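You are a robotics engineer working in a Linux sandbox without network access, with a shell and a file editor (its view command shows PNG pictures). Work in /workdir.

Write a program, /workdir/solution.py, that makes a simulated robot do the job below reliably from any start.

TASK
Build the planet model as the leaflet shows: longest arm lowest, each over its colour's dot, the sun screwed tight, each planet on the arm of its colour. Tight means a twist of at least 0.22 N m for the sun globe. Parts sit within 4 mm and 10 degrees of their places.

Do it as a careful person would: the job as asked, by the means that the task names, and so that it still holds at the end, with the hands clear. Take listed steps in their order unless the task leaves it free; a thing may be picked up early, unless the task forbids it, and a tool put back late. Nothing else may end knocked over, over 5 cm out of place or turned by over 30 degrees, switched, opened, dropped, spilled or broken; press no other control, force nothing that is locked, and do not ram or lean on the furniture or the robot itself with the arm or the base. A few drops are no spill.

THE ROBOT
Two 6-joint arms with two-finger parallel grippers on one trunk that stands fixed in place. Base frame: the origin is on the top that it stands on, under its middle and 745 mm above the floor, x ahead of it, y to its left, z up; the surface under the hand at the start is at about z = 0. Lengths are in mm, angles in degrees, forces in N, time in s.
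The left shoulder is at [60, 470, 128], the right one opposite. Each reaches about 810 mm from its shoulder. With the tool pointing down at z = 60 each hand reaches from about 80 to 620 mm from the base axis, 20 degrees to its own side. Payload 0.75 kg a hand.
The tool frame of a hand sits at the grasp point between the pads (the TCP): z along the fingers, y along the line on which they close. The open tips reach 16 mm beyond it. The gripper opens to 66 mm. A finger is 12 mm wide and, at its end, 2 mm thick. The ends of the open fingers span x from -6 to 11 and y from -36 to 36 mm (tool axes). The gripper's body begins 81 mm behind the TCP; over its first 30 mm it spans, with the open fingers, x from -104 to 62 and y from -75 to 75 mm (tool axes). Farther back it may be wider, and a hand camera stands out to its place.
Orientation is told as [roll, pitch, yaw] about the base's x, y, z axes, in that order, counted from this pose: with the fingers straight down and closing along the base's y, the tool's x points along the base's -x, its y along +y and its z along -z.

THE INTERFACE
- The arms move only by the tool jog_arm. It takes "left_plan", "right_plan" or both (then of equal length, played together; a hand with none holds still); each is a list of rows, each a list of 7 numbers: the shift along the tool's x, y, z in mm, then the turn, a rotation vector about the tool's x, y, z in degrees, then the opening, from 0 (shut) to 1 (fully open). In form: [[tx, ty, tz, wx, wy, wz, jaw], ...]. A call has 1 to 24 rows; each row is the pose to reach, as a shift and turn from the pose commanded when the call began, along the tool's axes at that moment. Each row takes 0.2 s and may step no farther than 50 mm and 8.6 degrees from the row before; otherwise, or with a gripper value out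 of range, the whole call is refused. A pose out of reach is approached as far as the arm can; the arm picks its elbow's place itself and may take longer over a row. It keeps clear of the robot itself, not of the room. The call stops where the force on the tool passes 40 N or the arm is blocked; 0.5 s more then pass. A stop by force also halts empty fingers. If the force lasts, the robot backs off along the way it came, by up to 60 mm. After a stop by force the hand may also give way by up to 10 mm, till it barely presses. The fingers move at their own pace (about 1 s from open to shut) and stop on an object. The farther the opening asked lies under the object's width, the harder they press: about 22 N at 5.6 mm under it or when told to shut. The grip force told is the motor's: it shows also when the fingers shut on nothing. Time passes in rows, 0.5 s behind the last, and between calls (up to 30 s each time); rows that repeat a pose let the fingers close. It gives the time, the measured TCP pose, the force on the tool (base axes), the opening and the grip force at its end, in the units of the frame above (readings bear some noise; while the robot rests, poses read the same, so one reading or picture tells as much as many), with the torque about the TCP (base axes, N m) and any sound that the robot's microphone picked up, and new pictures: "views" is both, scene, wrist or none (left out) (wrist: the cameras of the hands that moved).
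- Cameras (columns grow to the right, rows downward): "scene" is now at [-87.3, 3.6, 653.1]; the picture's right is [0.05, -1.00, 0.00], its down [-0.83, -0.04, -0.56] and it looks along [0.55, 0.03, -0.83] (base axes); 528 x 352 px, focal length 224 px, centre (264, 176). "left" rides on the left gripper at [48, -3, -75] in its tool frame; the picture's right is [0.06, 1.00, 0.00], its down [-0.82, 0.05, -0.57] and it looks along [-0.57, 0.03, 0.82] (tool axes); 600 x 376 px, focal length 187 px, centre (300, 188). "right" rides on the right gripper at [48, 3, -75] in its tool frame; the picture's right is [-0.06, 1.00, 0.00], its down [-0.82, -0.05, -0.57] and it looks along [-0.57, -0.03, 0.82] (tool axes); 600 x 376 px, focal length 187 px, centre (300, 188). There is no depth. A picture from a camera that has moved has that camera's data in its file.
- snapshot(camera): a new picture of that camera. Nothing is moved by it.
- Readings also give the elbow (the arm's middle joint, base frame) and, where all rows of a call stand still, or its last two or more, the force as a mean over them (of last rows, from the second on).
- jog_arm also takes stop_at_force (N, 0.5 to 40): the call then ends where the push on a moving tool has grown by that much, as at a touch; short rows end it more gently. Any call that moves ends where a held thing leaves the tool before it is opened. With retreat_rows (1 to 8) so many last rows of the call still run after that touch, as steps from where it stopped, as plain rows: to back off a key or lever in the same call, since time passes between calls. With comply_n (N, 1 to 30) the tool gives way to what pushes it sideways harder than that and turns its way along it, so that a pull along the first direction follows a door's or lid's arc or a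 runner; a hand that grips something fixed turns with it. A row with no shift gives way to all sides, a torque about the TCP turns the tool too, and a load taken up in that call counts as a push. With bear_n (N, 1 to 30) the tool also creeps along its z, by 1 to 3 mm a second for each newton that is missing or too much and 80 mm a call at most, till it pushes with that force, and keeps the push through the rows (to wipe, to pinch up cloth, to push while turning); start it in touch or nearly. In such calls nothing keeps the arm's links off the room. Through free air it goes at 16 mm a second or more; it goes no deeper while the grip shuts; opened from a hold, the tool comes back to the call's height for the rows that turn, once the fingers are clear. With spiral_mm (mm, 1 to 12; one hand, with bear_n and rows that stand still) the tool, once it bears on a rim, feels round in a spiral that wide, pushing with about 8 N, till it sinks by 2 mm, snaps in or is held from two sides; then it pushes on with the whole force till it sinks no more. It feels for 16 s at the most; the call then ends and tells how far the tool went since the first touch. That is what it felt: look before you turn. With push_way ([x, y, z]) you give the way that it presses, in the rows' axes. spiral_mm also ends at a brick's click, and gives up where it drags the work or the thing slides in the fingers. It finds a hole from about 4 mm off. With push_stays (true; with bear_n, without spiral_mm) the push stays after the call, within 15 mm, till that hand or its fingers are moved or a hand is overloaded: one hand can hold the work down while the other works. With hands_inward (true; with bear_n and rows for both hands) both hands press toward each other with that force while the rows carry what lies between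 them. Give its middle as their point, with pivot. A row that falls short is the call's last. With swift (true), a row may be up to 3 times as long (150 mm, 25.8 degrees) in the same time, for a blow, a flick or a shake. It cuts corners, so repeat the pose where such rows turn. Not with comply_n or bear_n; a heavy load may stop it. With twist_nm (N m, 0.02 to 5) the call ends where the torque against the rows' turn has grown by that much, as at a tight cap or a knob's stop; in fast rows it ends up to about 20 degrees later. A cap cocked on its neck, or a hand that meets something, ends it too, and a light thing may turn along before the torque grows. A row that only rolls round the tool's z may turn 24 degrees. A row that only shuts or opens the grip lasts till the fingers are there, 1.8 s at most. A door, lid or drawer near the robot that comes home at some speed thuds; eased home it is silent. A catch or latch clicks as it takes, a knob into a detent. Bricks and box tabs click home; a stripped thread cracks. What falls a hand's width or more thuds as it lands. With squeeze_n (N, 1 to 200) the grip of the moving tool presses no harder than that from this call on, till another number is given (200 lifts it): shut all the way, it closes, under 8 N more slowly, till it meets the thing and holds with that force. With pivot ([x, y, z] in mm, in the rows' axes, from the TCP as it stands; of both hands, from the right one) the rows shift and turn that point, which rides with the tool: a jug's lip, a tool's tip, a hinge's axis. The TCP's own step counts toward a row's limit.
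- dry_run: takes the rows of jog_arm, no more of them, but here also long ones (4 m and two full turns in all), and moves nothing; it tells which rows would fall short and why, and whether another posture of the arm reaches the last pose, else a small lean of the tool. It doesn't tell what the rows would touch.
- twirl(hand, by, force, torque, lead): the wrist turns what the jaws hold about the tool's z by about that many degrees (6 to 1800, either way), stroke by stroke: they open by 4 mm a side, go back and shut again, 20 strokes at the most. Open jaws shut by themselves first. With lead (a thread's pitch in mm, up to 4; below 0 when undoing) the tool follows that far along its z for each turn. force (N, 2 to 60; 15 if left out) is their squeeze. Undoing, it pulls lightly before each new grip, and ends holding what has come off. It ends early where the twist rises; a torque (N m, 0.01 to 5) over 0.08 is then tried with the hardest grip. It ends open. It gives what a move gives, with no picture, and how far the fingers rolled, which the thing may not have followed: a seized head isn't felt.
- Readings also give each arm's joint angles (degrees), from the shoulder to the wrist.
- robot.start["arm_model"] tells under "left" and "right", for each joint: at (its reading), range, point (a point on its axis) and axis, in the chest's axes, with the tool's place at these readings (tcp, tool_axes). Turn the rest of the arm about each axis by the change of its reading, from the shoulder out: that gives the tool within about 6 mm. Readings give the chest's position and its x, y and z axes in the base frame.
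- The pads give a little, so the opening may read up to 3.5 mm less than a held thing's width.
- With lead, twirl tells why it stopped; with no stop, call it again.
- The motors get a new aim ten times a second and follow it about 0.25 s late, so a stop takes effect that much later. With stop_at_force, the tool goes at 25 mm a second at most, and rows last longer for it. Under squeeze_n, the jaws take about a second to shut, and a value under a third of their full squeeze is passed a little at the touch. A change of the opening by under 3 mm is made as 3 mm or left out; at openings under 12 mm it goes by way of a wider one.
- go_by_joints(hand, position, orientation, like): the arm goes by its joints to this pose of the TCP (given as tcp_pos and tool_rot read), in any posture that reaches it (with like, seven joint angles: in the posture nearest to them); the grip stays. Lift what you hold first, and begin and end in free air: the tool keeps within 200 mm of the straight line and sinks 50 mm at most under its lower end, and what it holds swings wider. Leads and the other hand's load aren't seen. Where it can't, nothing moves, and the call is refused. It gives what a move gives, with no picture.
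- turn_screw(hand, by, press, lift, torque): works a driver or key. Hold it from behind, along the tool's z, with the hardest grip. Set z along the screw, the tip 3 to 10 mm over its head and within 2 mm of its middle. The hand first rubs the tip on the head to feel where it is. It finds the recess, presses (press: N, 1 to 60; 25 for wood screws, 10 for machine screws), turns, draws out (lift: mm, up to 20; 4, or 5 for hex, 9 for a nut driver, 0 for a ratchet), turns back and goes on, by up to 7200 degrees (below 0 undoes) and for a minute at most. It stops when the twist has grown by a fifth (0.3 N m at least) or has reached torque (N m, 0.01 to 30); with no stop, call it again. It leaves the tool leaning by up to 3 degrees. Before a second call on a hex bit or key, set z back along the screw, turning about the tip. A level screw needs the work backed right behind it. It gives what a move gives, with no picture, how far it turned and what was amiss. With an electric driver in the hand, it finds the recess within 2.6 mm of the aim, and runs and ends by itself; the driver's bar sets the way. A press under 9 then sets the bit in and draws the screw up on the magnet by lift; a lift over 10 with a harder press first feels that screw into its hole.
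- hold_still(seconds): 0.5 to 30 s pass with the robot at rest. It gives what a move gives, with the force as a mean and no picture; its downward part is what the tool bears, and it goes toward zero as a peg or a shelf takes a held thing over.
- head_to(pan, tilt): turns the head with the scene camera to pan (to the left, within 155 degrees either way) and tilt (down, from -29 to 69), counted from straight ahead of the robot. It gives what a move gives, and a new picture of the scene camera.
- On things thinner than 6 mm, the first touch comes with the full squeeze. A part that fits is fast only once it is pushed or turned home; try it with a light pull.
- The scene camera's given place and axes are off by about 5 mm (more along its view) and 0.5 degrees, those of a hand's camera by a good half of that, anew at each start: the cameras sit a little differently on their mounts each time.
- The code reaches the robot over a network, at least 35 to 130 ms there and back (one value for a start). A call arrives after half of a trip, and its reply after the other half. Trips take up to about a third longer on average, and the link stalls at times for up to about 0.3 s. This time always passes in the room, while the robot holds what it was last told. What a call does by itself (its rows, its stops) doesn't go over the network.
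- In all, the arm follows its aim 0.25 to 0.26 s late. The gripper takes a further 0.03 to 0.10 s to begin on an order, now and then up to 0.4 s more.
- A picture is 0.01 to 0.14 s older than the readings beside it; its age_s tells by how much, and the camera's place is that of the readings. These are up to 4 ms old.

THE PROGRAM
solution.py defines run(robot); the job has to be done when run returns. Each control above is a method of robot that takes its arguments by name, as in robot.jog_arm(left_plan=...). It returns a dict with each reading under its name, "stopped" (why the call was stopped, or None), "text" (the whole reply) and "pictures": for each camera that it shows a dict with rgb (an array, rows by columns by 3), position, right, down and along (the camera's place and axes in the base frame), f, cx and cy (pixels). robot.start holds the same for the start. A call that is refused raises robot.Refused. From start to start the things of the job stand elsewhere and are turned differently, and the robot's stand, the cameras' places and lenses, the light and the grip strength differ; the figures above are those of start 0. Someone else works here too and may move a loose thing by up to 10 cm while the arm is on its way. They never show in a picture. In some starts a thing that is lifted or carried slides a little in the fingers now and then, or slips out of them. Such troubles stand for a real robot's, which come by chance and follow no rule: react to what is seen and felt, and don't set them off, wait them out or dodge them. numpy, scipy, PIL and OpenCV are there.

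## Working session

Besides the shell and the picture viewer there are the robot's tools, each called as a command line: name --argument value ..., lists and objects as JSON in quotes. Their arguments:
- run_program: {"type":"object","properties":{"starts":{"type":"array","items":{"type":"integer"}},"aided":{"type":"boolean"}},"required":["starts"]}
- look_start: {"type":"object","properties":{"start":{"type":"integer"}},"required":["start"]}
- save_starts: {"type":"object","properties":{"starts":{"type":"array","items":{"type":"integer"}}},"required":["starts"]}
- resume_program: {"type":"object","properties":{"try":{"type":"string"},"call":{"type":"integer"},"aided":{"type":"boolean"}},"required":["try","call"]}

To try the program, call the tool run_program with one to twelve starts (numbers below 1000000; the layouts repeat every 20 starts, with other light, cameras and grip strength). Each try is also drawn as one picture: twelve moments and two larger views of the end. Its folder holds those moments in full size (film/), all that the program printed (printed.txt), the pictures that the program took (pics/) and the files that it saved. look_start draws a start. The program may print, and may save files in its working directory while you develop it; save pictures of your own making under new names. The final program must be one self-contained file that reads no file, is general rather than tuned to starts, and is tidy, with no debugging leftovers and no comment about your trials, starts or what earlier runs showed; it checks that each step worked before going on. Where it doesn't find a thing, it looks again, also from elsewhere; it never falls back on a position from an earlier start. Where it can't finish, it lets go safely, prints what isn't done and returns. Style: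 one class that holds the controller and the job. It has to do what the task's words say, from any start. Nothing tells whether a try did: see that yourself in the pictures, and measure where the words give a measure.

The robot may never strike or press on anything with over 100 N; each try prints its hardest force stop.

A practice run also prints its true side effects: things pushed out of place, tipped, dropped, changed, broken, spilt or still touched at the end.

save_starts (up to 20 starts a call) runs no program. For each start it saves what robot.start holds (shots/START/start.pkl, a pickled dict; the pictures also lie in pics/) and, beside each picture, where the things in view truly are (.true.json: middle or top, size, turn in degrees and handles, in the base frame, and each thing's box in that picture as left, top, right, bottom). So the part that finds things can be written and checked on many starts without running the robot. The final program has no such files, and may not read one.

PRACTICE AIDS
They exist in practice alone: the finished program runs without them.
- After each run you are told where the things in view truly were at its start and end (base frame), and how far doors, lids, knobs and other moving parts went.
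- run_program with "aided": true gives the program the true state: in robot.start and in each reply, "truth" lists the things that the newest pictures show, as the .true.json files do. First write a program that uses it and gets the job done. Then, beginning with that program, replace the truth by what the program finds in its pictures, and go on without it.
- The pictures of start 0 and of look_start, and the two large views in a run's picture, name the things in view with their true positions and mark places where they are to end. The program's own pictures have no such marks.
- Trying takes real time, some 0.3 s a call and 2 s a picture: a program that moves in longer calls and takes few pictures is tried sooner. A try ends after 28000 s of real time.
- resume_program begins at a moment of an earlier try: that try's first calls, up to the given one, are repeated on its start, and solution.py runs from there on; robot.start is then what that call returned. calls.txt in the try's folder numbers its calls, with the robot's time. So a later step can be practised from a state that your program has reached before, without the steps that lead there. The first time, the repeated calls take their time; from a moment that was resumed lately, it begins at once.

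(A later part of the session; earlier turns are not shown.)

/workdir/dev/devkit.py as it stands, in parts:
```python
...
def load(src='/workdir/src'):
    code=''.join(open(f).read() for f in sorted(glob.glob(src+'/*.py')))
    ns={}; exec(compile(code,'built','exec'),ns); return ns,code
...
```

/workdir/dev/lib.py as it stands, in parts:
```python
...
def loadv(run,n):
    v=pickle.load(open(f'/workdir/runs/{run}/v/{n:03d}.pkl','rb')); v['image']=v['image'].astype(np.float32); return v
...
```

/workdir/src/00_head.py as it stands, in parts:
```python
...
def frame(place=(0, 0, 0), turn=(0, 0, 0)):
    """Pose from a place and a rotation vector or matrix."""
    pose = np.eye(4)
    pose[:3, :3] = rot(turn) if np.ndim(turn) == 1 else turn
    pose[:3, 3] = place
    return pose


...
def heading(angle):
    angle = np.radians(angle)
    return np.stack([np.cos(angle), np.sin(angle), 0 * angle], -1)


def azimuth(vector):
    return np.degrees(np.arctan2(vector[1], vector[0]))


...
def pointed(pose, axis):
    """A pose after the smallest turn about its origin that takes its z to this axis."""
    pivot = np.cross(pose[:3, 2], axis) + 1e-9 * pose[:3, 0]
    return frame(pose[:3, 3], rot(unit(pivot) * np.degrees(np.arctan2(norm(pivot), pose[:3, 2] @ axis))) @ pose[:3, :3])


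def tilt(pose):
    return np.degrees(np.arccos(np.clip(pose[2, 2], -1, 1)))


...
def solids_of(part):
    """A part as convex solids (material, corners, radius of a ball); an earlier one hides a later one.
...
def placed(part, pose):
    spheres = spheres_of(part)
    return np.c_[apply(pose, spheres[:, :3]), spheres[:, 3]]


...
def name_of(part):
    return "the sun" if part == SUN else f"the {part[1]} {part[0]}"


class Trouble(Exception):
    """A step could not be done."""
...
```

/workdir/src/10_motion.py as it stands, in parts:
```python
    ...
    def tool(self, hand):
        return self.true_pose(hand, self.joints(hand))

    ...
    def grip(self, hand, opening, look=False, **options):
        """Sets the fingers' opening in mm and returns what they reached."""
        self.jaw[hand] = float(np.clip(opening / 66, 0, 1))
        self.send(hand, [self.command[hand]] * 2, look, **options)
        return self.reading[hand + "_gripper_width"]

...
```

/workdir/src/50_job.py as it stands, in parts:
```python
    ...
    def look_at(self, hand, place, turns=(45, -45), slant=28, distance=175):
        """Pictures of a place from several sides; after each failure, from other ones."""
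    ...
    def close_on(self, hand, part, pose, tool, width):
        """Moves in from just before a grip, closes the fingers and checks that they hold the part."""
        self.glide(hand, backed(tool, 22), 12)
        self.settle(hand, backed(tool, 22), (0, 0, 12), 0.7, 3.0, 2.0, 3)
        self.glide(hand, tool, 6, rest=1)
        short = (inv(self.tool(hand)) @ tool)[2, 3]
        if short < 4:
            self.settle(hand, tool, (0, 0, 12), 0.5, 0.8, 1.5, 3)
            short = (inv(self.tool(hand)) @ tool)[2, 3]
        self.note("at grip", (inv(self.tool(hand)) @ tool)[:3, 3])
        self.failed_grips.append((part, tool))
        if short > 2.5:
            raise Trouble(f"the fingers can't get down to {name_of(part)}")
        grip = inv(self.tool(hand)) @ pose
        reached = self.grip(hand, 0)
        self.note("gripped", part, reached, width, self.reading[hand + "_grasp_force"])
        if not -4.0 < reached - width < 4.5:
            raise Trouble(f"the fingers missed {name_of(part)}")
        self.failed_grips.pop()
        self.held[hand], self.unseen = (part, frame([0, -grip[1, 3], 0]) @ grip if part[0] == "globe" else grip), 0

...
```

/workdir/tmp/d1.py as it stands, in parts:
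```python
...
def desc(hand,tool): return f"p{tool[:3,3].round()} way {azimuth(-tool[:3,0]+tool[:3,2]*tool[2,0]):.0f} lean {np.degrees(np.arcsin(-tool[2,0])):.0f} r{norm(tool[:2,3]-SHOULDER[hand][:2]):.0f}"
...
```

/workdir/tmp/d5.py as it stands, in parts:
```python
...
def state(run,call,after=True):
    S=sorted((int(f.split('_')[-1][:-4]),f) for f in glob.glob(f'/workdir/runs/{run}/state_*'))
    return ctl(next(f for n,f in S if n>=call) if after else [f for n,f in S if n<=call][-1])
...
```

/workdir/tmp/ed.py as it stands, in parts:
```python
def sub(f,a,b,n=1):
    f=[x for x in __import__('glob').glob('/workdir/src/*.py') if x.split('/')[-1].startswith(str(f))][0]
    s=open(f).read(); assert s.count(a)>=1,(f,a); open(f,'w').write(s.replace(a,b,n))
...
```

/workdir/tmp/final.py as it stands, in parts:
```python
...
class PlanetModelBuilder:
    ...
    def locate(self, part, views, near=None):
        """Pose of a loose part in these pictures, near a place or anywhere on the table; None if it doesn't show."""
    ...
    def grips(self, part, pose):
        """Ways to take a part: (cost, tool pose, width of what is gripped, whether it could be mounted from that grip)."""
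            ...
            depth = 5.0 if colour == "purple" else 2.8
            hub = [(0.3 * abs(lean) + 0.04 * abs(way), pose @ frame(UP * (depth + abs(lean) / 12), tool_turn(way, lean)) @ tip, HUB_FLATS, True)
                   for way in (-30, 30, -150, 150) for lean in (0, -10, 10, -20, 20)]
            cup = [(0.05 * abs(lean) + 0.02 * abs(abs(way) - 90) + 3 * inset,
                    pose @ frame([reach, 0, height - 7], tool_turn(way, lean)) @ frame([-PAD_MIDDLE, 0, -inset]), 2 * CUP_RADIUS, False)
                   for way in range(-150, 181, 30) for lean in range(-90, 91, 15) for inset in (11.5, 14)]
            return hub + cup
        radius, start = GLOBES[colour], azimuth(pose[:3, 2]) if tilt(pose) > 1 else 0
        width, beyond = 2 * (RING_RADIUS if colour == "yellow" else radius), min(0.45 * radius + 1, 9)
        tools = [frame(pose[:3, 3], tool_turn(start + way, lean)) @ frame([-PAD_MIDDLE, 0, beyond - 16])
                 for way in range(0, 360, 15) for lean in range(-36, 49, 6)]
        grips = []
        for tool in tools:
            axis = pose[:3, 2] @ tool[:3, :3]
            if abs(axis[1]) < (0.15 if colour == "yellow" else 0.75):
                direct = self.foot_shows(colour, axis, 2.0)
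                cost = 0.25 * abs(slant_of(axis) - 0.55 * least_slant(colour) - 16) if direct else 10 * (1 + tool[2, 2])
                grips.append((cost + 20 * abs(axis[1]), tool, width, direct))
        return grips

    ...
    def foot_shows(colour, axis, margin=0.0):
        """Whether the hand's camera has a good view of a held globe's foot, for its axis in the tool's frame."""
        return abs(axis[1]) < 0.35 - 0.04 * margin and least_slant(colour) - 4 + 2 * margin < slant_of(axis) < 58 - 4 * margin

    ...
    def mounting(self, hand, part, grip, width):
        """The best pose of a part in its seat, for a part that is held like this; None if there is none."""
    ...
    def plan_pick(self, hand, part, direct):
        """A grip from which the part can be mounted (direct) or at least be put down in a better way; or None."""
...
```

```bash
cd /workdir && cat src/60_mount.py src/70_globes.py src/80_main.py
```

```text
    # ------------------------------------------------------------------ mounting

    def hub_at(self, hand, height):
        """The tool's pose with the held arm's hub on the post's axis at this height."""
        part, grip = self.held[hand]
        return self.base @ frame(UP * height, [0, 0, DOTS[part[1]][0]]) @ inv(grip)

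    def held_pose(self, hand):
        """The held part's pose in the base's frame."""
        return inv(self.base) @ self.tool(hand) @ self.held[hand][1]

    def aim_at_post(self, hand):
        """Measures the base and the held arm in one picture; returns how far the base had moved."""
        view = self.look(hand)
        moved = self.update_base(view)
        self.check_held(hand, view, 9 if self.held_pose(hand)[2, 3] < POST_TOP else 45)
        self.note("aim", self.held_pose(hand)[:3, 3], rotvec(inv(self.seat_of(self.held[hand][0])) @ self.held_pose(hand)))
        return moved

    def mount_arm(self, hand):
        """Threads the held arm onto the post and takes it down to its seat."""
        part = self.held[hand][0]
        seat = self.seat_of(part)[2, 3]
        self.travel(hand, self.hub_at(hand, POST_TOP + 16))
        if self.aim_at_post(hand) > 10:
            raise Trouble("the base has been moved")
        for attempt in range(6):
            hub = self.held[hand][1][:3, 3]
            if self.held_pose(hand)[2, 3] > POST_TOP:
                self.glide(hand, self.hub_at(hand, POST_TOP + 4), 4)
                self.settle(hand, self.hub_at(hand, POST_TOP + 4), hub, 0.5, tries=16)
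                self.sink(hand, self.held_pose(hand)[2, 3] - HEX_TOP - 10, hub, 2.0)
                self.aim_at_post(hand)
            self.settle(hand, self.hub_at(hand, HEX_TOP + 7), hub, 0.3, turn=0.7, tries=24)
            self.note("settled", self.held_pose(hand)[:3, 3])
            depth = max(seat + 1, HEX_TOP - 6)
            self.sink(hand, self.held_pose(hand)[2, 3] - depth, hub, 1.5)
            self.aim_at_post(hand)
            if self.held_pose(hand)[2, 3] < HEX_TOP - 2.5:
                break
            self.sink(hand, self.held_pose(hand)[2, 3] - HEX_TOP - 7, hub, 2.0)
            self.aim_at_post(hand)
        else:
            raise Trouble(f"{name_of(part)} doesn't go onto the post")
        line = frame(self.held_pose(hand)[:3, 3] * [1, 1, 0])
        for push in (0, 2, 5):
            self.glide(hand, self.base @ line @ inv(self.base) @ self.hub_at(hand, seat - push), 4, rest=1)
            self.note("down", self.held_pose(hand)[:3, 3] - [0, 0, seat], self.reading[hand + "_force"])
            if self.held_pose(hand)[2, 3] > seat - push + 1.5 and self.held_pose(hand)[2, 3] < seat + 2.5:
                break
        if self.held_pose(hand)[2, 3] > seat + (7 if seat < DISC_TOP + 1 else 3):
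            raise Trouble(f"{name_of(part)} sticks on the post")
        self.glide(hand, self.tool(hand), 2)
        self.let_go(hand)
        pose, support = self.fit([self.look(hand)], solids_of(part), self.base @ self.seat_of(part), [1, 1, 3, 1, 1, 3])
        self.note("mounted", part, (inv(self.base @ self.seat_of(part)) @ pose)[:3, 3], rotvec(inv(self.base @ self.seat_of(part)) @ pose), support)
        if support < 0.33 or not self.in_seat(part, pose):
            raise Trouble(f"{name_of(part)} isn't seated")
        self.mark_mounted(part)

    def mark_mounted(self, part):
        self.mounted[part] = self.seat_of(part)
        del self.loose[part]


    def socket_of(self, part):
        """The mouth that takes a globe's foot, as a pose in the room, and the solids round it in that pose's frame."""
        arm = ("arm", "grey" if part == SUN else part[1])
        reach, height = ARMS[arm[1]]
        mouth = UP * (POST_TOP - self.seat_of(arm)[2, 3]) if part == SUN else np.array([reach, 0, height])
        solids = solids_of(arm)[5:7] if part == SUN else solids_of(arm)[:3]
        return self.base @ self.seat_of(arm) @ frame(mouth), [(material, corners - mouth, 0) for material, corners, _ in solids]

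    def see_socket(self, view, socket, spread):
        """Corrects the pose of the mouth that the held globe is meant for, across the line of sight."""
        part, grip = self.held[view["camera"]]
        solids = screens_of(part, inv(socket) @ view["tool"] @ grip) + self.socket_of(part)[1]
        sight = pointed(socket, unit(socket[:3, 3] - view["pose"][:3, 3]))
        found, support = self.fit([view], solids, socket, [spread, spread] + [0.01] * 4, (2 * spread + 1, 3, 2, 1.5, 1.2), sight)
        self.note("socket", support, (found[:3, 3] - socket[:3, 3]) @ view["tool"][:3, :3])
        if support > 0.3:
            return found
        if self.update_base(view) > 4:
            raise Trouble("the base has been moved")
        return socket

    def insert_globe(self, hand):
        """Brings the held globe's foot into its mouth; returns the mouth's pose.

        The camera tells least about the foot's distance. Where the foot is blocked, its height tells that.
        """
        part, grip = self.held[hand]
        turn = self.mounting(hand, part, grip, self.reading[hand + "_gripper_width"])[:3, :3]

        def foot():
            return apply(self.held[hand][1], foot_of(part[1]))

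        def foot_at(place):
            return frame(place - turn @ foot_of(part[1]), turn) @ inv(self.held[hand][1])

        self.hover(hand, foot_at(self.socket_of(part)[0][:3, 3]), 50)
        view = self.look(hand)
        self.update_base(view, needed=False)
        self.check_held(hand, view, 12)
        socket = self.see_socket(view, self.socket_of(part)[0], 3.0)
        self.glide(hand, foot_at(socket[:3, 3] + UP * 14), 10)
        depths = np.linspace(-4, 4, 81)
        belief = np.zeros_like(depths)
        for offset in np.vstack([np.zeros((4, 3)), circle(0.9, 0, 4), circle(1.8, 0, 5)]):
            self.glide(hand, foot_at(socket[:3, 3] + UP * 6), 4, rest=1)
            view = self.look(hand)
            self.check_held(hand, view, 12)
            socket = self.see_socket(view, socket, 1.5)
            errors = depths[:, None] * unit(socket[:3, 3] - view["pose"][:3, 3])
            best = np.argmax(belief - 0.5 * (depths / 1.2) ** 2)
            aim = socket[:3, 3] - errors[best] + offset
            self.settle(hand, foot_at(aim + UP * 4.5), foot(), 0.25, tries=20)
            self.sink(hand, apply(self.tool(hand), foot())[2] - aim[2] + 6, foot(), 1.5)
            view = self.look(hand)
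            socket = self.see_socket(view, socket, 1.0)
            misses = apply(self.see_ball(view, part, view["tool"] @ self.held[hand][1])[0], foot_of(part[1])) - socket[:3, 3] + errors
            ahead = unit(errors[-1] * [1, 1, 0])  # log
            self.note("try", depths[best], 0, misses[40] @ ahead, misses[40] @ np.cross(UP, ahead), misses[40, 2], (apply(self.tool(hand), foot()) - aim)[2])
            if misses[best, 2] < -2.8:
                return frame(-errors[best]) @ socket
            aside = norm(misses[:, :2], axis=1)
            rests = -np.clip((1.05 - aside) / 0.8, 0, 1)
            belief = 0.7 * belief + np.log(np.exp(-0.5 * ((misses[:, 2] - rests) / 0.4) ** 2) * soft(aside - 0.4, 0.2) + 0.01)
            self.sink(hand, -6, foot(), 2.0)
        raise Trouble(f"{name_of(part)} doesn't go into its place")

    def mount_globe(self, hand):
        """Sets the held sun on the stud, or the held planet into its cup, and checks that it stays there."""
        part = self.held[hand][0]
        socket = self.insert_globe(hand)
        foot = apply(self.held[hand][1], foot_of(part[1]))
        for _ in range(0 if part == SUN else 3):
            rest = apply(self.tool(hand), foot)[2] - socket[2, 3] + PEG_LENGTH
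            self.note("rest", rest, self.reading[hand + "_force"])
            if rest < 2.5:
                break
            self.sink(hand, rest + 1, foot, 1.5)
        self.let_go(hand)
        seat = frame(socket[:3, 3] + UP * (GLOBES[part[1]] + (8 if part == SUN else 1)))
        pose, support = self.fit([self.look(hand)], solids_of(part)[:-1], seat, [1, 1, 4, 0.01, 0.01, 0.01], (8, 5, 3, 2, 1.5))
        self.note("mounted", part, pose[:3, 3] - seat[:3, 3], support)
        if support < 0.35 or norm(pose[:3, 3] - seat[:3, 3]) > (6 if part == SUN else 3.5):
            raise Trouble(f"{name_of(part)} isn't seated")
        self.mark_mounted(part)

    # ------------------------------------------------------------------ screwing the sun on

    def roll(self, hand, angle, **options):
        """Turns the wrist alone, clockwise as seen from above; returns the twist that it then holds."""
        steps = np.linspace(0, angle, int(abs(angle) / 7.5) + 2)[1:]
        self.send(hand, [self.command[hand] + np.eye(6)[5] * step for step in steps], **options)
        return self.reading[hand + "_ft_torque"][2]

    def straddle_sun(self, hand):
        """Puts the open fingers round the sun with the wrist wound back; returns how far the sun is above its seat."""
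        def wound_back(centre):
            return frame(centre + UP * 7, tool_turn(azimuth(centre - SHOULDER[hand]) + STROKE / 2, 0))

        self.grip(hand, 64, squeeze_n=200)
        if norm(self.tool(hand)[:3, 3] - self.base[:3, 3] - UP * self.mounted[SUN][2, 3]) > 22:
            self.hover(hand, wound_back(apply(self.base, self.mounted[SUN][:3, 3])), 48)
            if self.update_base(self.look(hand)) > 5:
                raise Trouble("the base has been moved")
            self.glide(hand, wound_back(apply(self.base, self.mounted[SUN][:3, 3] + UP * 4)), 6)
        self.roll(hand, -STROKE / 2 - self.joints(hand)[5])
        view = self.look(hand)
        self.update_base(view)
        pose, support = self.fit([view], solids_of(SUN)[:1], self.base @ raised(self.mounted[SUN], 2.5), [1, 1, 4, 0.01, 0.01, 0.01], (7, 4, 2, 1.5))
        self.note("sun", (inv(self.base) @ pose)[:3, 3], support)
        if support < 0.4:
            del self.mounted[SUN]
            raise Trouble("the sun isn't on the stud")
        self.settle(hand, wound_back(pose[:3, 3]), (0, 0, 7), 0.6, 1.5, 1.0, 4)
        return (inv(self.base) @ pose)[2, 3] - self.mounted[SUN][2, 3]

    def screw_sun(self, hand):
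        """Runs the sun down its thread with a light grip that would slip, then tightens it."""
        gap, stiff, idle = np.inf, False, []
        for _ in range(16):
            before, gap = gap, self.straddle_sun(hand)
            if stiff and gap > 2.5:
                self.roll(hand, STROKE)
                self.grip(hand, 0)
                self.roll(hand, -STROKE)
                gap, stiff = np.inf, False
            elif stiff or gap > before - 0.3:
                stiff = False
                if self.tighten(hand, np.clip(np.median(idle or [0.08]), 0.03, 0.15)) and self.straddle_sun(hand) < 2.5:
                    self.tight = True
                    return self.let_go(hand)
            else:
                self.grip(hand, 0, squeeze_n=7)
                try:
                    idle += [self.roll(hand, STROKE / 2, twist_nm=0.1) for _ in range(2)]
                except Trouble:
                    stiff = True
        raise Trouble("the sun doesn't get tight")

    def tighten(self, hand, idle):
        """Turns the sun in small steps, bearing down so that the base stays; returns whether it reached its twist.

        `idle` is what the wrist's torque reads while the sun runs freely.
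        """
        self.grip(hand, 0)
        self.sink(hand, 8, step=2.0)
        twists, turned, loaded = [0.0], 0.0, 0.0
        while turned < STROKE and loaded < 36 and np.mean(twists[-2:]) < TWIST:
            step = np.clip((TWIST - twists[-1]) * 20, 1.5, 7)
            twists.append(self.roll(hand, step) - idle)
            turned, loaded = turned + step, loaded + step * (twists[-1] > 0.12)
        self.note("tighten", idle, turned, np.array(twists))
        self.roll(hand, -1.5)
        self.sink(hand, -0.5)
        return np.mean(twists[-2:]) > TWIST - 0.05

    # ------------------------------------------------------------------ the job

    def get_ready(self):
        """Calibrates both hands so that they agree on the base's place, and finds everything on the table."""
        self.base = frame([310, 20, 0])
        for hand in SHOULDER:
            self.take_command(hand)
        for hand in SHOULDER:
            self.park(hand)
        self.find_base()
        surveys, places = {}, {}
        for hand in SHOULDER:
            surveys[hand] = self.survey(hand)
            self.calibrate(hand, self.find_fingertips(surveys[hand]))
            places[hand] = self.base[:2, 3].copy()
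            self.park(hand)
        if norm(places["left"] - places["right"]) < 30:
            self.base[:2, 3] = (places["left"] + places["right"]) / 2
            for hand in SHOULDER:
                self.errors[hand][6:8] += self.base[:2, 3] - places[hand]
        for kind, hand in HANDS.items():
            views = surveys.pop(hand)
            self.take_stock(views, [part for part in PARTS if part[0] == kind])
            board = self.find_arm_board() if kind == "arm" else self.find_globe_board(views)
            if board is not None:
                self.boards[kind] = board
        self.ready = True

    def fetch(self, part, make_room=True):
        """Looks closely at a loose part and takes it, with its usual hand if it can; else takes what is in its way."""
        place = self.loose[part][:3, 3]
        for hand in sorted(SHOULDER, key=lambda hand: hand != HANDS[part[0]]):
            if norm(placed(part, self.loose[part])[:, :2] - SHOULDER[hand][:2], axis=1).min() > 660:
                continue
            self.grip(self.use(hand), 66)
            views = self.look_at(hand, np.minimum(place, [np.inf, np.inf, 60]), distance=175 + max(0, place[2] - 60))
            pose = self.locate(part, views, place) if views else None
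            if pose is None:
                del self.loose[part]
                raise Trouble(f"{name_of(part)} isn't where it was")
            self.loose[part] = pose
            if self.in_seat(part, pose):
                return self.mark_mounted(part)
            plan = self.plan_pick(hand, part, True) or self.plan_pick(hand, part, False)
            if plan:
                return self.pick(hand, part, views, *plan)
        gaps = {other: self.gap(placed(other, pose), placed(part, self.loose[part])) for other, pose in self.loose.items()}
        neighbours = sorted((other for other in gaps if other != part and gaps[other] < 50), key=gaps.get)
        if not (make_room and neighbours):
            raise Trouble(f"there is no way to take {name_of(part)}")
        return self.fetch(neighbours[self.failures % len(neighbours)], False)

    def well_held(self, hand):
        """Whether the held part can be mounted from its present grip."""
        part, grip = self.held[hand]
        if part[0] == "arm":
            fit = norm(grip[:2, 3]) < 12 and grip[2, 2] < -0.85
        else:
            fit = self.foot_shows(part[1], grip[:3, 2])
        return fit and self.unseen < 2 and self.mounting(hand, part, grip, self.reading[hand + "_gripper_width"]) is not None

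    def advance(self, part):
        """One step toward having a part mounted."""
        hand = next(iter(self.held), None)
        if not self.ready:
            self.get_ready()
        elif hand and (self.held[hand][0] != part or not self.lost_base and self.overreach(self.base).max() <= self.leeway
                       and not self.well_held(hand)):
            self.put_down(self.use(hand))
        elif self.lost_base:
            self.look_at_base(self.use(hand or self.hand_for(self.base[:3, 3])))
        elif part in self.mounted:
            self.screw_sun(self.use(self.hand_for(self.base[:3, 3] - [0, 35, 0])))
        elif self.overreach(self.base).max() > self.leeway:
            self.move_base()
        elif hand is None:
            (self.fetch if part in self.loose else self.search_for)(part)
        else:
            (self.mount_arm if part[0] == "arm" else self.mount_globe)(self.use(hand))

    def recover(self):
        """After a trouble: gets both hands into free air and finds out what they hold."""
        for hand in SHOULDER:
            if hand in self.held and self.held[hand][0] == BASE:
                self.sink(hand, (self.tool(hand) @ self.held[hand][1])[2, 3], step=3.0)
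                self.unhold(hand)
            if self.reading[hand + "_gripper_width"] < 4:
                self.unhold(hand)
            if hand not in self.held and self.jaw[hand] == 0:
                self.grip(hand, self.reading[hand + "_gripper_width"] + 10, squeeze_n=200)
            height = self.tool(hand)[2, 3]
            if height < 180:
                self.glide(hand, self.true_pose(hand, self.above(hand, self.joints(hand), max(160 - height, 30))), 8, rest=1)
                self.take_command(hand)
            if hand in self.held:
                self.see_held(hand, self.look(hand))

    def done(self, part):
        return part in self.mounted and (part != SUN or self.tight)

    def install(self, part):
        """Works on a part until it is mounted, or gives up after too many troubles; returns whether it is done."""
        self.failures = 0
        for _ in range(30):
            if self.done(part) or self.failures > 10:
                break
            try:
                if self.trouble:
                    self.recover()
                self.trouble = None
                self.advance(part)
            except (Trouble, self.robot.Refused) as trouble:
                self.trouble, self.failures = trouble, self.failures + 1
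                self.note("TROUBLE", trouble)
            self.checkpoint(part)
        if not self.done(part):
            print(f"Gave up on {name_of(part)}: {self.trouble}")
        return self.done(part)

    def review(self):
        """Looks the model over from three sides and takes globes that aren't in their places off the list."""
        views = self.look_at(self.use("right"), self.base[:3, 3] + UP * HEX_TOP, (0, 50, -50), 25, 260)
        supports = {part: [] for part in self.mounted if part[0] == "globe"}
        for view in views:
            self.update_base(view)
            for part in supports:
                seat = self.base @ self.mounted[part]
                pose, support = self.fit([view], solids_of(part)[:-1], seat, [1, 1, 1, 0.01, 0.01, 0.01], (4, 2, 1.5))
                supports[part].append(support * (norm(pose[:3, 3] - seat[:3, 3]) < 5))
        self.note("review", {part[1]: np.round(values, 2).tolist() for part, values in supports.items()})
        for part, values in supports.items():
            if len(values) > 1 and max(values) < 0.15:
                del self.mounted[part]
                self.tight &= part != SUN

    def stand_clear(self):
        """Lays down what a hand still holds and takes both hands away."""
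        for _ in range(4):
            try:
                if self.trouble:
                    self.recover()
                for hand in list(self.held):
                    self.put_down(hand)
                for hand in SHOULDER:
                    self.park(hand)
                return
            except (Trouble, self.robot.Refused) as trouble:
                self.trouble = trouble

    def build(self):
        """Does the whole job and tells what is left undone."""
        for _ in range(2):
            if not all(self.install(part) for part in PARTS if part not in PLANETS):
                break
            if all([self.install(part) for part in PLANETS]):
                try:
                    self.review()
                except (Trouble, self.robot.Refused) as trouble:
                    self.trouble = trouble
            if all(map(self.done, PARTS)):
                break
        self.stand_clear()
        left = [name_of(part) for part in PARTS if not self.done(part)]
        print("Not done: " + ", ".join(left) if left else "The planet model is built.")
```

```bash
cd /workdir && cat g.sh lg.sh; ls runs/036_start13 | head -20; ./lg.sh 036_start13 2>/dev/null | head -0; grep -h "" runs/036_start13/*.txt | awk -F'[c ]' '/^\[c/{ if ($2>=915 && $2<=965) print }' | cut -c1-220 | grep -v "located ('globe', '\(purple\|teal\)" | head -60
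```

```text
#!/bin/bash
# g.sh run from to [exclude] [width]
awk -v a=$2 -v b=$3 '{c=substr($1,3)+0; if(c>=a&&c<=b) print}' /workdir/runs/$1/log.txt | grep -vE "located|STATE|${4:-zzzz}" | sed -E "s/ t[0-9]+ w[0-9]+\]/]/; s/[(),']//g; s/np.float64//g; s/ +/ /g; s/\[ /[/g; s/ \]/]/g" | cut -c1-${5:-140}
#!/bin/bash
# lg.sh run n [grep-v pattern]
tail -n ${2:-20} /workdir/runs/$1/log.txt | grep -v -E "${3:-zzzz}" | sed -E "s/ w[0-9]+\]/]/; s/[(),']//g; s/np.float64//g; s/ +/ /g; s/\[ /[/g" | cut -c1-${4:-150}
calls.txt
film
film.png
log.txt
moves.pkl
pics
printed.txt
solution.py
state_1009.pkl
state_1014.pkl
state_102.pkl
state_1021.pkl
state_1028.pkl
state_1038.pkl
state_1049.pkl
state_1055.pkl
state_1062.pkl
state_1077.pkl
state_1085.pkl
state_1114.pkl
[c915 v186 t1417 w2929] at grip [-0.02 -0.14  0.02]
[c916 v186 t1419 w2932] gripped ('globe', 'orange') 37.8 39.0 32.9
[c919 v187 t1422 w2939] foot False 0.58
[c919 v187 t1422 w2939] held ('globe', 'orange') [ 4.03 -0.14  6.34] [-0.49 -0.02 -0.87] -146.63 0.67 37.8 0
[c919 v187 t1422 w2939] STATE 919
[c921 v188 t1427 w2948] base 0.0 [248.43  -7.47   0.  ] 144.44 0.0
[c921 v188 t1427 w2948] foot False 0.58
[c921 v188 t1427 w2948] held ('globe', 'orange') [ 4.04 -0.11  6.35] [-0.49 -0.02 -0.87] -146.75 0.72 37.8 0
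[c921 v188 t1427 w2948] socket 0.75 [1.06 0.8  0.02]
[c924 v189 t1431 w2956] foot False 0.6
[c924 v189 t1431 w2956] held ('globe', 'orange') [ 4.   -0.15  6.33] [-0.49 -0.02 -0.87] -147.05 0.74 37.8 0
[c924 v189 t1431 w2956] socket 0.77 [-0.02  0.19 -0.01]
[c932 v190 t1439 w2975] socket 0.75 [0.28 0.11 0.07]
[c932 v190 t1439 w2975] try 0.0 0 1.08 0.25 2.39 2.06
[c935 v191 t1442 w2986] foot False 0.6
[c935 v191 t1442 w2986] held ('globe', 'orange') [ 3.99 -0.16  6.32] [-0.49 -0.02 -0.87] -147.55 0.71 37.8 0
[c935 v191 t1442 w2986] socket 0.72 [-0.35 -0.09 -0.07]
[c938 v192 t1445 w2994] socket 0.76 [0.05 0.02 0.01]
[c938 v192 t1445 w2994] try 2.7 0 -2.12 -0.19 -3.02 -5.32
[c938 v192 t1445 w2994] rest 6.71 [-0.4, -4.6, 0.9]
[c939 v192 t1447 w3002] rest 1.3 [-3.5, -12.1, -1.2]
[c942 v193 t1451 w3012] mounted ('globe', 'orange') [-0.57 -0.51  1.45] 0.71
[c942 v193 t1451 w3012] STATE 942
[c945 v195 t1462 w3027] peg yellow [-0.73  0.38  0.56] 3.39 2.3 0.04
[c945 v195 t1462 w3027] located ('globe', 'yellow') 0.86 0.83 [ 315.01 -126.99   20.18] 46.51
[c947 v195 t1468 w3035] TROUBLE the yellow globe isn't where it was
[c947 v195 t1468 w3035] STATE 947
[c954 v201 t1485 w3061] peg yellow [-0.71  0.27  0.65] 1.62 4.72 0.03
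[c954 v201 t1485 w3061] located ('globe', 'yellow') 0.81 0.78 [ 314.52 -126.9    20.59] 46.21
[c954 v201 t1485 w3062] peg teal [ 0.05 -0.11  0.99] 0.15 19.88 7.58
[c954 v201 t1485 w3063] peg purple [-0.17 -0.13  0.98] -0.0 18.66 8.0
[c954 v201 t1485 w3063] STATE 954
[c957 v203 t1498 w3079] peg yellow [-0.71  0.34  0.62] 3.13 3.16 0.04
[c957 v203 t1498 w3079] located ('globe', 'yellow') 0.83 0.83 [ 315.24 -127.07   20.42] 47.13
[c959 v203 t1503 w3084] TROUBLE the yellow globe isn't where it was
[c959 v203 t1503 w3084] STATE 959
```

```bash
cd /workdir && cat dev/lib.py dev/devkit.py tmp/v2.py tmp/d5.py tmp/sol_one.py tmp/sol_main.py
```

```text
import sys,pickle,glob,json
sys.path.insert(0,'/workdir/dev')
import devkit,cv2,numpy as np
ns,_=devkit.load(); globals().update(ns)
def loadv(run,n):
    v=pickle.load(open(f'/workdir/runs/{run}/v/{n:03d}.pkl','rb')); v['image']=v['image'].astype(np.float32); return v
def ctl(state=None):
    c=PlanetModelBuilder.__new__(PlanetModelBuilder)
    c.failures=0
    if state: c.__dict__.update(pickle.load(open(state,'rb')))
    return c
def show(v,pts=None,box=None,sc=6,gam=.7,rot180=True,pad=15,cols=None):
    """zoomed crop with pixel points drawn"""
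    im=v['image']; H,W=im.shape[:2]
    if box is None:
        P=np.vstack(pts); P=P[np.isfinite(P).all(1)]; box=[max(0,int(P[:,0].min())-pad),max(0,int(P[:,1].min())-pad),min(W,int(P[:,0].max())+pad),min(H,int(P[:,1].max())+pad)]
    c=(255*(np.clip(im[box[1]:box[3],box[0]:box[2],::-1],0,255)/255)**gam).astype('u1')
    c=cv2.resize(c,None,fx=sc,fy=sc,interpolation=cv2.INTER_CUBIC)
    cols=cols or [(0,255,0),(0,0,255),(255,0,255),(255,255,0),(0,255,255)]
    for i,P in enumerate(pts or []):
        for p in np.reshape(P,(-1,2)):
            if np.isfinite(p).all() and abs(p).max()<5000: cv2.circle(c,tuple(np.round(((p-box[:2]+.5)*sc-.5)*16).astype(int).tolist()),16,cols[i%len(cols)],-1,cv2.LINE_AA,4)
    return np.ascontiguousarray(c[::-1,::-1]) if rot180 and v['camera']!='scene' else c
def tile(ims,out,cols=3,maxw=1800):
    H=max(i.shape[0] for i in ims);W=max(i.shape[1] for i in ims)
    ims=[cv2.copyMakeBorder(i,0,H-i.shape[0],0,W-i.shape[1],0) for i in ims]
    while len(ims)%cols: ims.append(np.zeros_like(ims[0]))
    m=np.vstack([np.hstack(ims[i:i+cols]) for i in range(0,len(ims),cols)])
    if m.shape[1]>maxw: m=cv2.resize(m,None,fx=maxw/m.shape[1],fy=maxw/m.shape[1],interpolation=cv2.INTER_AREA)
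    cv2.imwrite(out,m)
"""development harness: logs, saves views and state"""
import re,sys,glob,pickle,time,os
import numpy as np
np.set_printoptions(precision=2,suppress=True,linewidth=220)
def load(src='/workdir/src'):
    code=''.join(open(f).read() for f in sorted(glob.glob(src+'/*.py')))
    ns={}; exec(compile(code,'built','exec'),ns); return ns,code
class Spy:
    def __init__(s,robot): s._r=robot; s.start=robot.start; s.Refused=robot.Refused; s.n=0
    def __getattr__(s,k):
        f=getattr(s._r,k)
        def g(**a):
            r=f(**a); s.n+=1
            print(s.n,k,' / '.join(l for l in r['text'].split('\n') if not re.match(r'(t|left_[\w ]+|right_[\w ]+|chest \w+|head pan, tilt):',l)),file=open('texts.txt','a'))
            return r
        return g
def find_state(r):
    me=np.r_[r['t'],r['left_joint angles'],r['right_joint angles']]; best=(1e9,None)
    for f in sorted(glob.glob('/workdir/runs/*/states.txt')):
        for l in open(f):
            w=l.split(); d=abs(np.array(w[1:],float)-me).sum()
            if d<=best[0]: best=(d,f.replace('states.txt',f'state_{w[0]}.pkl'))
    print('resumed',best); return best[1]
def dev(Base):
    class Dev(Base):
        def __init__(s,robot,state=None):
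            s.logf=open('log.txt','a'); s.nview=0; os.makedirs('v',exist_ok=True); s.t0=time.time()
            robot=Spy(robot)
            if state is None and robot.start['t']>0: state=find_state(robot.start)
            if state is None: super().__init__(robot)
            else:
                d=pickle.load(open(state,'rb')); robot.n=d.pop('_n'); s.failures=0; s.__dict__.update(d); s.robot=robot; s.reading={**s.reading,**robot.start}
        def note(s,*w):
            print(f"[c{s.robot.n} v{s.nview} t{s.reading.get('t',0):.0f} w{time.time()-s.t0:.0f}]",*[round(float(x),2) if isinstance(x,(float,np.floating)) else x for x in w],file=s.logf,flush=True)
        def view(s,c):
            v=super().view(c); s.nview+=1; v['n']=s.nview
            pickle.dump({**v,'image':v['image'].astype('u1'),'truth':s.reading.get('truth'),'call':s.robot.n},open(f'v/{s.nview:03d}.pkl','wb'))
            return v
        def send(s,hand,commands,look=False,**o):
            q0,c0=s.joints(hand),s.command[hand]
            r=super().send(hand,commands,look,**o)
            pickle.dump(dict(hand=hand,q0=q0,c0=c0,cmds=np.array(commands),q1=s.joints(hand),held=s.held.get(hand,[None])[0],by=sys._getframe(2).f_code.co_name,up=sys._getframe(3).f_code.co_name,n=s.robot.n,force=s.reading[hand+'_force'],torque=s.reading[hand+'_ft_torque']),open('moves.pkl','ab'))
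            return r
        def save(s,name):
            d={k:v for k,v in s.__dict__.items() if k not in('robot','logf','t0')}; d['_n']=s.robot.n; d['trouble']=d['trouble'] and str(d['trouble'])
            pickle.dump(d,open(f'state_{name}.pkl','wb')); s.note('STATE',name)
            print(name,s.reading['t'],*s.reading['left_joint angles'],*s.reading['right_joint angles'],file=open('states.txt','a'))
        def checkpoint(s,part): s.save(f"{s.robot.n}")
        def truth(s,name,r=None):
            for t in (r or s.reading).get('truth') or []:
                if t['name'].startswith(name): return t
    return Dev

def guarded(c,f):
    import traceback
    try: f()
    except Exception as e:
        c.note('END',repr(e)); print(traceback.format_exc(),file=open('tb.txt','w'))

def at_call(Base,robot,run,call,trouble=None):
    """controller for a moment of a try that has no state of its own"""
    fs=[f for f in glob.glob(f'/workdir/runs/{run}/state_*.pkl') if int(f.split('_')[-1][:-4])<=call]
    c=dev(Base)(robot,max(fs,key=lambda f:int(f.split('_')[-1][:-4]))); f=open(f'/workdir/runs/{run}/moves.pkl','rb')
    while 1:
        try: m=pickle.load(f)
        except EOFError: break
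        if c.robot.n<m['n']<=call: c.command[m['hand']]=m['cmds'][-1]
    c.robot.n=call; c.trouble=trouble
    return c

def auto(Base,robot):
    """find the try and call that this resume starts from; take over a trouble logged at that call"""
    r=robot.start; best=(1e9,)
    for d in sorted(glob.glob('/workdir/runs/0[3-9]*')+glob.glob('/workdir/runs/1*')):
        if not(os.path.exists(d+'/calls.txt') and os.path.exists(d+'/moves.pkl')): continue
        ns=[int(w[0]) for w in map(str.split,open(d+'/calls.txt')) if w and w[0].isdigit() and abs(float(w[1])-r['t'])<0.11]
        if not ns: continue
        f=open(d+'/moves.pkl','rb')
        while 1:
            try: m=pickle.load(f)
            except EOFError: break
            if abs(m['n']-ns[-1])<6:
                e=abs(np.delete(r[m['hand']+'_joint angles'],2)-m['q1']).sum()
                if e<=best[0]: best=(e,d.split('/')[-1],ns[-1])
    _,run,call=best; print(best)
    tr=[l.split('TROUBLE')[1] for l in open(f'/workdir/runs/{run}/log.txt') if l.startswith(f'[c{call} ') and 'TROUBLE' in l]
    return at_call(Base,robot,run,call,tr[0] if tr else None)
import sys; sys.path.insert(0,'/workdir/dev')
from lib import *
# v2.py run:view[:x0,y0,x1,y1[:scale]] ...
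ims=[]
for a in sys.argv[1:]:
    w=a.split(':'); v=loadv(w[0],int(w[1])); box=list(map(int,w[2].split(','))) if len(w)>2 and w[2] else [0,0,*v['image'].shape[1::-1]]
    ims.append(show(v,[],box=box,sc=float(w[3]) if len(w)>3 else 600/(box[2]-box[0])))
tile(ims,'/workdir/tmp/m1.png',min(3,len(ims)))
import sys; sys.path.insert(0,'/workdir/dev')
from lib import *
def edges(c,v,part,P):
    g,b=[np.zeros((0,2))],[np.zeros((0,2))]
    for m,p,nn in c.outline(v,solids_of(part),P):
        px=c.project(v,apply(P,p)); off,sure,sh=c.find_edges(v,m,px,nn,1.2); k=(sure>.3)&(abs(off)<1); g.append(px[k]); b.append(px[sh&~k])
    return np.vstack(g),np.vstack(b)
def state(run,call,after=True):
    S=sorted((int(f.split('_')[-1][:-4]),f) for f in glob.glob(f'/workdir/runs/{run}/state_*'))
    return ctl(next(f for n,f in S if n>=call) if after else [f for n,f in S if n<=call][-1])
if __name__=='__main__':
    run='035_start8'; c=state(run,290); part=('arm','blue'); P=c.loose[part]; ims=[]
    for n in (74,79,80):
        v=loadv(run,n); e=edges(c,v,part,P); print(len(e[0]),len(e[1])); ims.append(show(v,e,sc=4))
    tile(ims,'tmp/m1.png',3)
import sys; sys.path.insert(0,'/workdir/dev')
import devkit; ns,_=devkit.load(); globals().update(ns)
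def run(robot):
    c=devkit.auto(PlanetModelBuilder,robot)
    devkit.guarded(c,lambda:c.install(next(p for p in PARTS if not c.done(p))))
import sys; sys.path.insert(0,'/workdir/dev')
import devkit; ns,_=devkit.load(); globals().update(ns)
def run(robot):
    c=devkit.dev(PlanetModelBuilder)(robot)
    devkit.guarded(c,c.build)
```

```bash
cd /workdir && python tmp/v2.py 036_start13:194 036_start13:195 && ./g.sh 036_start13 1014 1130 'peg (teal|purple)' 170 | head -50; grep -n "^94[5-8] " runs/036_start13/texts.txt | cut -c1-300
```

```text
[c1014 v236] TROUBLE the yellow globe isnt where it was
[c1021 v242] peg yellow [-0.59 0.55 0.59] 1.35 8.82 0.04
[c1024 v244] peg yellow [-0.75 0.31 0.59] 2.48 2.78 0.04
[c1028 v245] peg yellow [0.2 0.97 0.11] 1.08 14.57 0.0
[c1028 v245] TROUBLE there is no way to take the yellow globe
[c1034 v247] peg yellow [-0.74 0.57 0.36] 2.7 2.65 0.04
[c1038 v248] peg yellow [-0.78 0.07 0.62] 1.64 0.04 1.46
[c1038 v248] TROUBLE the yellow globe isnt where it was
[c1049 v254] peg yellow [-0.6 0.59 0.53] 1.97 4.25 0.04
[c1053 v256] peg yellow [-0.67 0.29 0.68] 2.37 3.7 0.04
[c1055 v256] TROUBLE the yellow globe isnt where it was
[c1062 v262] peg yellow [-0.73 0.38 0.56] 1.72 6.64 0.04
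[c1065 v264] peg yellow [0.76 0.02 0.65] 2.3 2.9 0.04
[c1068 v265] pick globe yellow [314.72 -126.13 19.59] [314.8 -126.67 20.64] [314.42 -126.5 20.38] 0.45 45.18
[c1076 v265] at grip [0.02 -0.56 -0.48]
[c1077 v265] gripped globe yellow 37.0 54.0 33.2
[c1077 v265] TROUBLE the fingers missed the yellow globe
[c1083 v267] peg yellow [-0.73 0.38 0.56] 2.25 2.45 0.03
[c1085 v267] TROUBLE the yellow globe isnt where it was
[c1102 v270] pick globe teal [192.43 -368.82 34.04] [193.64 -368.48 34.21] [193.45 -368.31 33.94] 0.9 0.0
[c1110 v270] at grip [0.38 -1.05 -0.19]
[c1111 v270] gripped globe teal 26.0 28.0 32.6
[c1114 v271] foot False 0.67
[c1114 v271] held globe teal [2.62 -0.23 8.61] [-0.47 0.04 -0.88] -77.86 0.87 26.0 0
[c1116 v272] base 0.83 [247.7 -8.16 -0.04] 144.65 0.23
[c1116 v272] foot False 0.67
[c1116 v272] held globe teal [2.61 -0.03 8.61] [-0.47 0.04 -0.88] -78.09 0.87 26.0 0
[c1116 v272] socket 0.91 [1.24 -0.12 0.08]
[c1119 v273] foot False 0.67
[c1119 v273] held globe teal [2.64 -0.05 8.63] [-0.47 0.04 -0.88] -77.77 0.86 26.0 0
[c1119 v273] socket 0.84 [0.01 0.03 0.]
[c1124 v274] socket 0.83 [0.61 -0.05 0.21]
[c1124 v274] try 0.0 0 -0.1 -0.06 -5.05 -5.57
[c1124 v274] rest 6.91 [-0.3 -1.0 2.9]
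[c1125 v274] rest 1.47 [-4.9 -5.6 3.0]
[c1128 v275] mounted globe teal [0.34 -0.42 1.2] 0.8
945:945 jog_arm right joints allow a turn about the tool's z of: [120.0, -220.0]
946:946 jog_arm right joints allow a turn about the tool's z of: [170.0, -180.0]
947:947 jog_arm left joints allow a turn about the tool's z of: [180.0, -160.0]
948:948 jog_arm right joints allow a turn about the tool's z of: [170.0, -180.0]
```

View /workdir/tmp/m1.png

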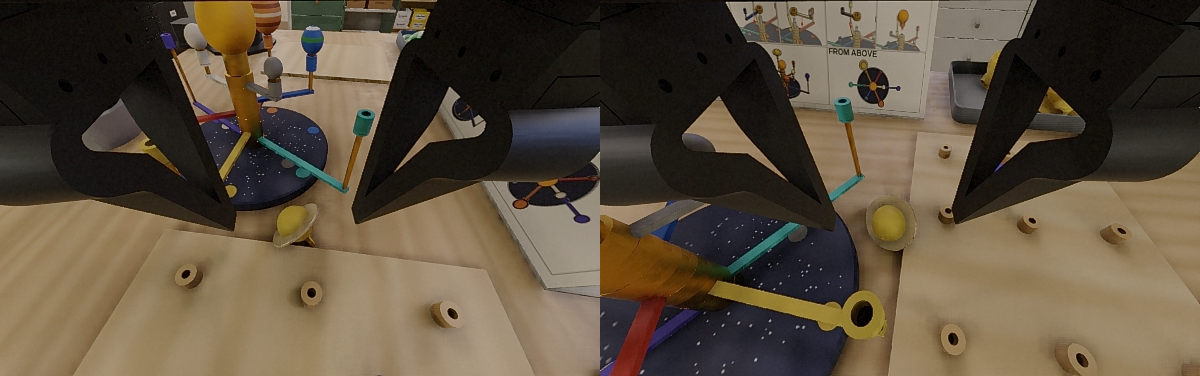

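```bash
cd /workdir && grep "yellow" runs/036_start13/log.txt | grep -E "globe|peg" | head -4 | cut -c1-200; grep -E "base (lifted|carried)" runs/036_start13/log.txt; cat > tmp/d14.py <<'E'
import sys; sys.path.insert(0,'/workdir/tmp')
from d5 import *
import json,glob
for s in range(20):
    f=glob.glob(f'/workdir/shots/{s}/pics/*.true.json'); T={}
    for g in f:
        d=json.load(open(g)); d=d if isinstance(d,list) else d.get('things',d)
        for t in d: T[t['name']]=t
    print(s,[ (k,[round(x) for x in t.get('middle',t.get('top'))]) for k,t in T.items() if 'saturn' in k.lower() and 'arm' not in k.lower()])
E
python tmp/d14.py
```

```text
[c39 v29 t114 w237] peg yellow [-0.64  0.42  0.64] 1.15 2.7 0.0
[c39 v29 t114 w237] located ('globe', 'yellow') 0.89 0.8 [ 314.34 -127.     19.97] 46.29
[c945 v195 t1462 w3027] peg yellow [-0.73  0.38  0.56] 3.39 2.3 0.04
[c945 v195 t1462 w3027] located ('globe', 'yellow') 0.86 0.83 [ 315.01 -126.99   20.18] 46.51
[c52 v31 t154 w305] base lifted 0.7 [249.17  85.56  16.58]
[c54 v31 t161 w320] base carried [247.82  -4.24  15.34]Traceback (most recent call last):
  File "/workdir/tmp/d14.py", line 9, in <module>
    print(s,[ (k,[round(x) for x in t.get('middle',t.get('top'))]) for k,t in T.items() if 'saturn' in k.lower() and 'arm' not in k.lower()])
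                                    ~~~~~^^^^^^^^^^^^^^^^^^^^^^^
TypeError: 'NoneType' object is not iterable
```

```bash
cd /workdir && for d in runs/035* runs/036*; do echo -n "$d: "; awk '{c=substr($1,3)+0; if(c<60) print}' $d/log.txt | grep "located ('globe'" | sed -E "s/.*'globe', '([a-z]+)'\) [0-9.]+ [0-9.]+ \[ *([-0-9.]+) +([-0-9.]+) +([-0-9.]+) *\] ([0-9.]+)/\1 \2 \3 \4 \5/" | awk '{ if ($5>5 || ($1=="yellow" && $4<34) || ($1=="sun" && ($4<42))) printf "%s(%d,%d,%d|%d) ", $1,$2,$3,$4,$5}'; echo; done; cat tmp/d1.py
```

```text
runs/035_start1: teal(198,-234,21|48) 
runs/035_start10: 
runs/035_start16: 
runs/035_start18: blue(512,-228,12|50) red(172,-328,19|55) 
runs/035_start2: red(170,-282,8|81) 
runs/035_start3: red(172,-302,19|60) 
runs/035_start6: sun(449,-121,20|105) 
runs/035_start7: 
runs/035_start8: 
runs/035_start9: yellow(370,-227,29|0) 
runs/036_start0: teal(182,-437,12|58) 
runs/036_start11: sun(408,-151,30|93) 
runs/036_start12: sun(390,-274,30|88) 
runs/036_start13: yellow(314,-127,19|46) 
runs/036_start14: 
runs/036_start17: 
runs/036_start19: sun(423,-159,30|89) white(237,-357,10|83) 
runs/036_start22: red(170,-281,8|78) 
runs/036_start36: 
runs/036_start4: 
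runs/036_start5: 
import sys; sys.path.insert(0,'/workdir/dev')
from lib import *
def replay(run,call,first):
    c=ctl(f'/workdir/runs/{run}/state_{call}.pkl')
    T=[l.split(' ',2) for l in open(f'/workdir/runs/{run}/texts.txt')]
    it=iter([t[2] for t in T if int(t[0])>=first and t[1]=='dry_run'])
    class R:
        def dry_run(**k):
            t=next(it); c.last=t; return {'text':t}
    c.robot=R; return c
def desc(hand,tool): return f"p{tool[:3,3].round()} way {azimuth(-tool[:3,0]+tool[:3,2]*tool[2,0]):.0f} lean {np.degrees(np.arcsin(-tool[2,0])):.0f} r{norm(tool[:2,3]-SHOULDER[hand][:2]):.0f}"
if __name__=='__main__':
    run,call,first,hand,kind,col=sys.argv[1:7]; part=(kind,col)
    c=replay(run,int(call),int(first)); P=c.permitted
    def perm(hand,tool,op):
        c.last=''; r=P(hand,tool,op); print('  perm',desc(hand,tool),round(op),r,c.last[28:110].strip()); return r
    c.permitted=perm
    print(c.loose[part].round(2), c.base[:3,3], azimuth(c.base[:3,0]))
    for d in (True,False): print(d,c.plan_pick(hand,part,d))
```

```bash
cd /workdir && cat tmp/ed.py && cat > tmp/e1.py <<'E'
import sys; sys.path.insert(0,'/workdir/tmp')
from ed import *
sub('40','''        width, beyond = 2 * (RING_RADIUS if colour == "yellow" else radius), min(0.45 * radius + 1, 9)
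''','''        ring, beyond = RING_RADIUS * (colour == "yellow"), min(0.45 * radius + 1, 9)
''')
sub('40','''            if abs(axis[1]) < (0.15 if colour == "yellow" else 0.75):
                direct''','''            width = 2 * max(radius, ring * norm(axis[::2]))
            if ring and abs(axis[1]) > 0.15:
                grips.append((50 - 25 * abs(axis[1]) + 10 * (1 + tool[2, 2]), tool, width, False))
            elif abs(axis[1]) < 0.75:
                direct''')
sub('50','''        if not -4.0 < reached - width < 4.5:
''','''        if not (2 * GLOBES[part[1]] if part[0] == "globe" else width) - 4.0 < reached < width + 4.5:
''')
sub('80','''        part, grip = self.held[hand]
        if part[0] == "arm":
            fit = norm(grip[:2, 3]) < 12 and grip[2, 2] < -0.85
        else:
            fit = self.foot_shows(part[1], grip[:3, 2])
        return fit and self.unseen < 2 and self.mounting(hand, part, grip, self.reading[hand + "_gripper_width"]) is not None
''','''        (part, grip), width = self.held[hand], self.reading[hand + "_gripper_width"]
        if part[0] == "arm":
            fit = norm(grip[:2, 3]) < 12 and grip[2, 2] < -0.85
        else:
            fit = self.foot_shows(part[1], grip[:3, 2]) and (part[1] != "yellow" or width > 2 * RING_RADIUS - 8)
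        return fit and self.unseen < 2 and self.mounting(hand, part, grip, width) is not None
''')
sub('80','''        place = self.loose[part][:3, 3]
        for hand in sorted(SHOULDER, key=lambda hand: hand != HANDS[part[0]]):
            if norm(placed(part, self.loose[part])[:, :2] - SHOULDER[hand][:2], axis=1).min() > 660:
                continue
            self.grip(self.use(hand), 66)
            views = self.look_at(hand, np.minimum(place, [np.inf, np.inf, 60]), distance=175 + max(0, place[2] - 60))
            pose = self.locate(part, views, place) if views else None
            if pose is None:
                del self.loose[part]
                raise Trouble(f"{name_of(part)} isn't where it was")
''','''        place, spheres = self.loose[part][:3, 3], placed(part, self.loose[part])
        hands = [hand for hand in SHOULDER if norm(spheres[:, :2] - SHOULDER[hand][:2], axis=1).min() < 660]
        for seen, hand in enumerate(sorted(hands, key=lambda hand: hand != HANDS[part[0]])):
            self.grip(self.use(hand), 66)
            views = self.look_at(hand, np.minimum(place, [np.inf, np.inf, 60]), distance=175 + max(0, place[2] - 60))
            pose = self.locate(part, views, place) if views else None
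            if pose is None and seen:
                break
            if pose is None:
                del self.loose[part]
                raise Trouble(f"{name_of(part)} isn't where it was")
''')
E
python tmp/e1.py; grep -h "gripped ('globe', 'yellow')" runs/03[56]*/log.txt | awk '{print $8}' | tr '\n' ' '; cat > tmp/d15.py <<'E'
import sys; sys.path.insert(0,'/workdir/tmp')
from d5 import *
from d1 import desc
import time
run='036_start13'; c=state(run,954); part=('globe','yellow')
class R:
    def dry_run(**k): return {'text':''}
c.robot=R
for d in (True,False):
    t=time.time(); p=c.plan_pick('right',part,d); print(d,p and (desc('right',p[0]),p[1:], c.loose[part][:3,2]@p[0][:3,:3]),time.time()-t)
for vs in ((194,195),(202,203),(263,264),(245,)):
    V=[loadv(run,n) for n in vs]; out=[]
    for az in range(0,360,45):
        P=pointed(frame([315,-127,20]),heading(az)*.72+UP*.69)
        Q,s=c.fit(V,solids_of(part),P,[2,2,2,12,12,.01]); out.append(f"{azimuth(Q[:3,2]):.0f}/{tilt(Q):.0f}:{s:.2f}")
    print(V[0]['camera'],*out)
E
python tmp/d15.py
```

```text
def sub(f,a,b,n=1):
    f=[x for x in __import__('glob').glob('/workdir/src/*.py') if x.split('/')[-1].startswith(str(f))][0]
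    s=open(f).read(); assert s.count(a)>=1,(f,a); open(f,'w').write(s.replace(a,b,n))
def method(name,new):
    """replace a method (or delete with '')"""
    import glob,re
    for f in sorted(glob.glob('/workdir/src/*.py')):
        s=open(f).read(); m=re.search(r'(    @staticmethod\n)?    def %s\('%name,s)
        if m:
            e=re.compile(r'\n(    @staticmethod|    def |    # ---)').search(s,m.end()); j=e.start()+1 if e else len(s)
            new=new.strip('\n'); open(f,'w').write(s[:m.start()]+(new+('\n\n' if e else '\n') if new else '')+s[j:]); return
    raise KeyError(name)
52.1 52.5 51.9 52.5 52.0 52.7 52.5 51.8 52.7 52.0 52.4 37.0 52.0 52.1 52.0 52.5 51.8 51.8 52.4 True None 0.035451650619506836
False ('p[ 315. -129.   28.] way 92 lean 30 r426', (np.float64(42.146469919898976), np.float64(58.146469919898976)), array([-0.66,  0.63, -0.42])) 1.8819246292114258
right -6/27:0.46 56/35:0.43 115/43:0.50 152/46:0.83 153/47:0.81 -130/32:0.71 -110/28:0.70 -70/33:0.55
right -12/19:0.48 59/28:0.48 121/42:0.55 151/47:0.83 152/47:0.82 -130/32:0.58 -93/28:0.63 -59/42:0.53
right 9/34:0.44 64/32:0.48 143/39:0.78 154/46:0.88 156/47:0.91 -160/25:0.72 -86/41:0.54 -71/37:0.54
left 24/49:0.25 41/52:0.38 92/43:0.17 134/47:0.17 -176/45:0.19 -131/43:0.18 -92/43:0.11 -53/41:0.19
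```

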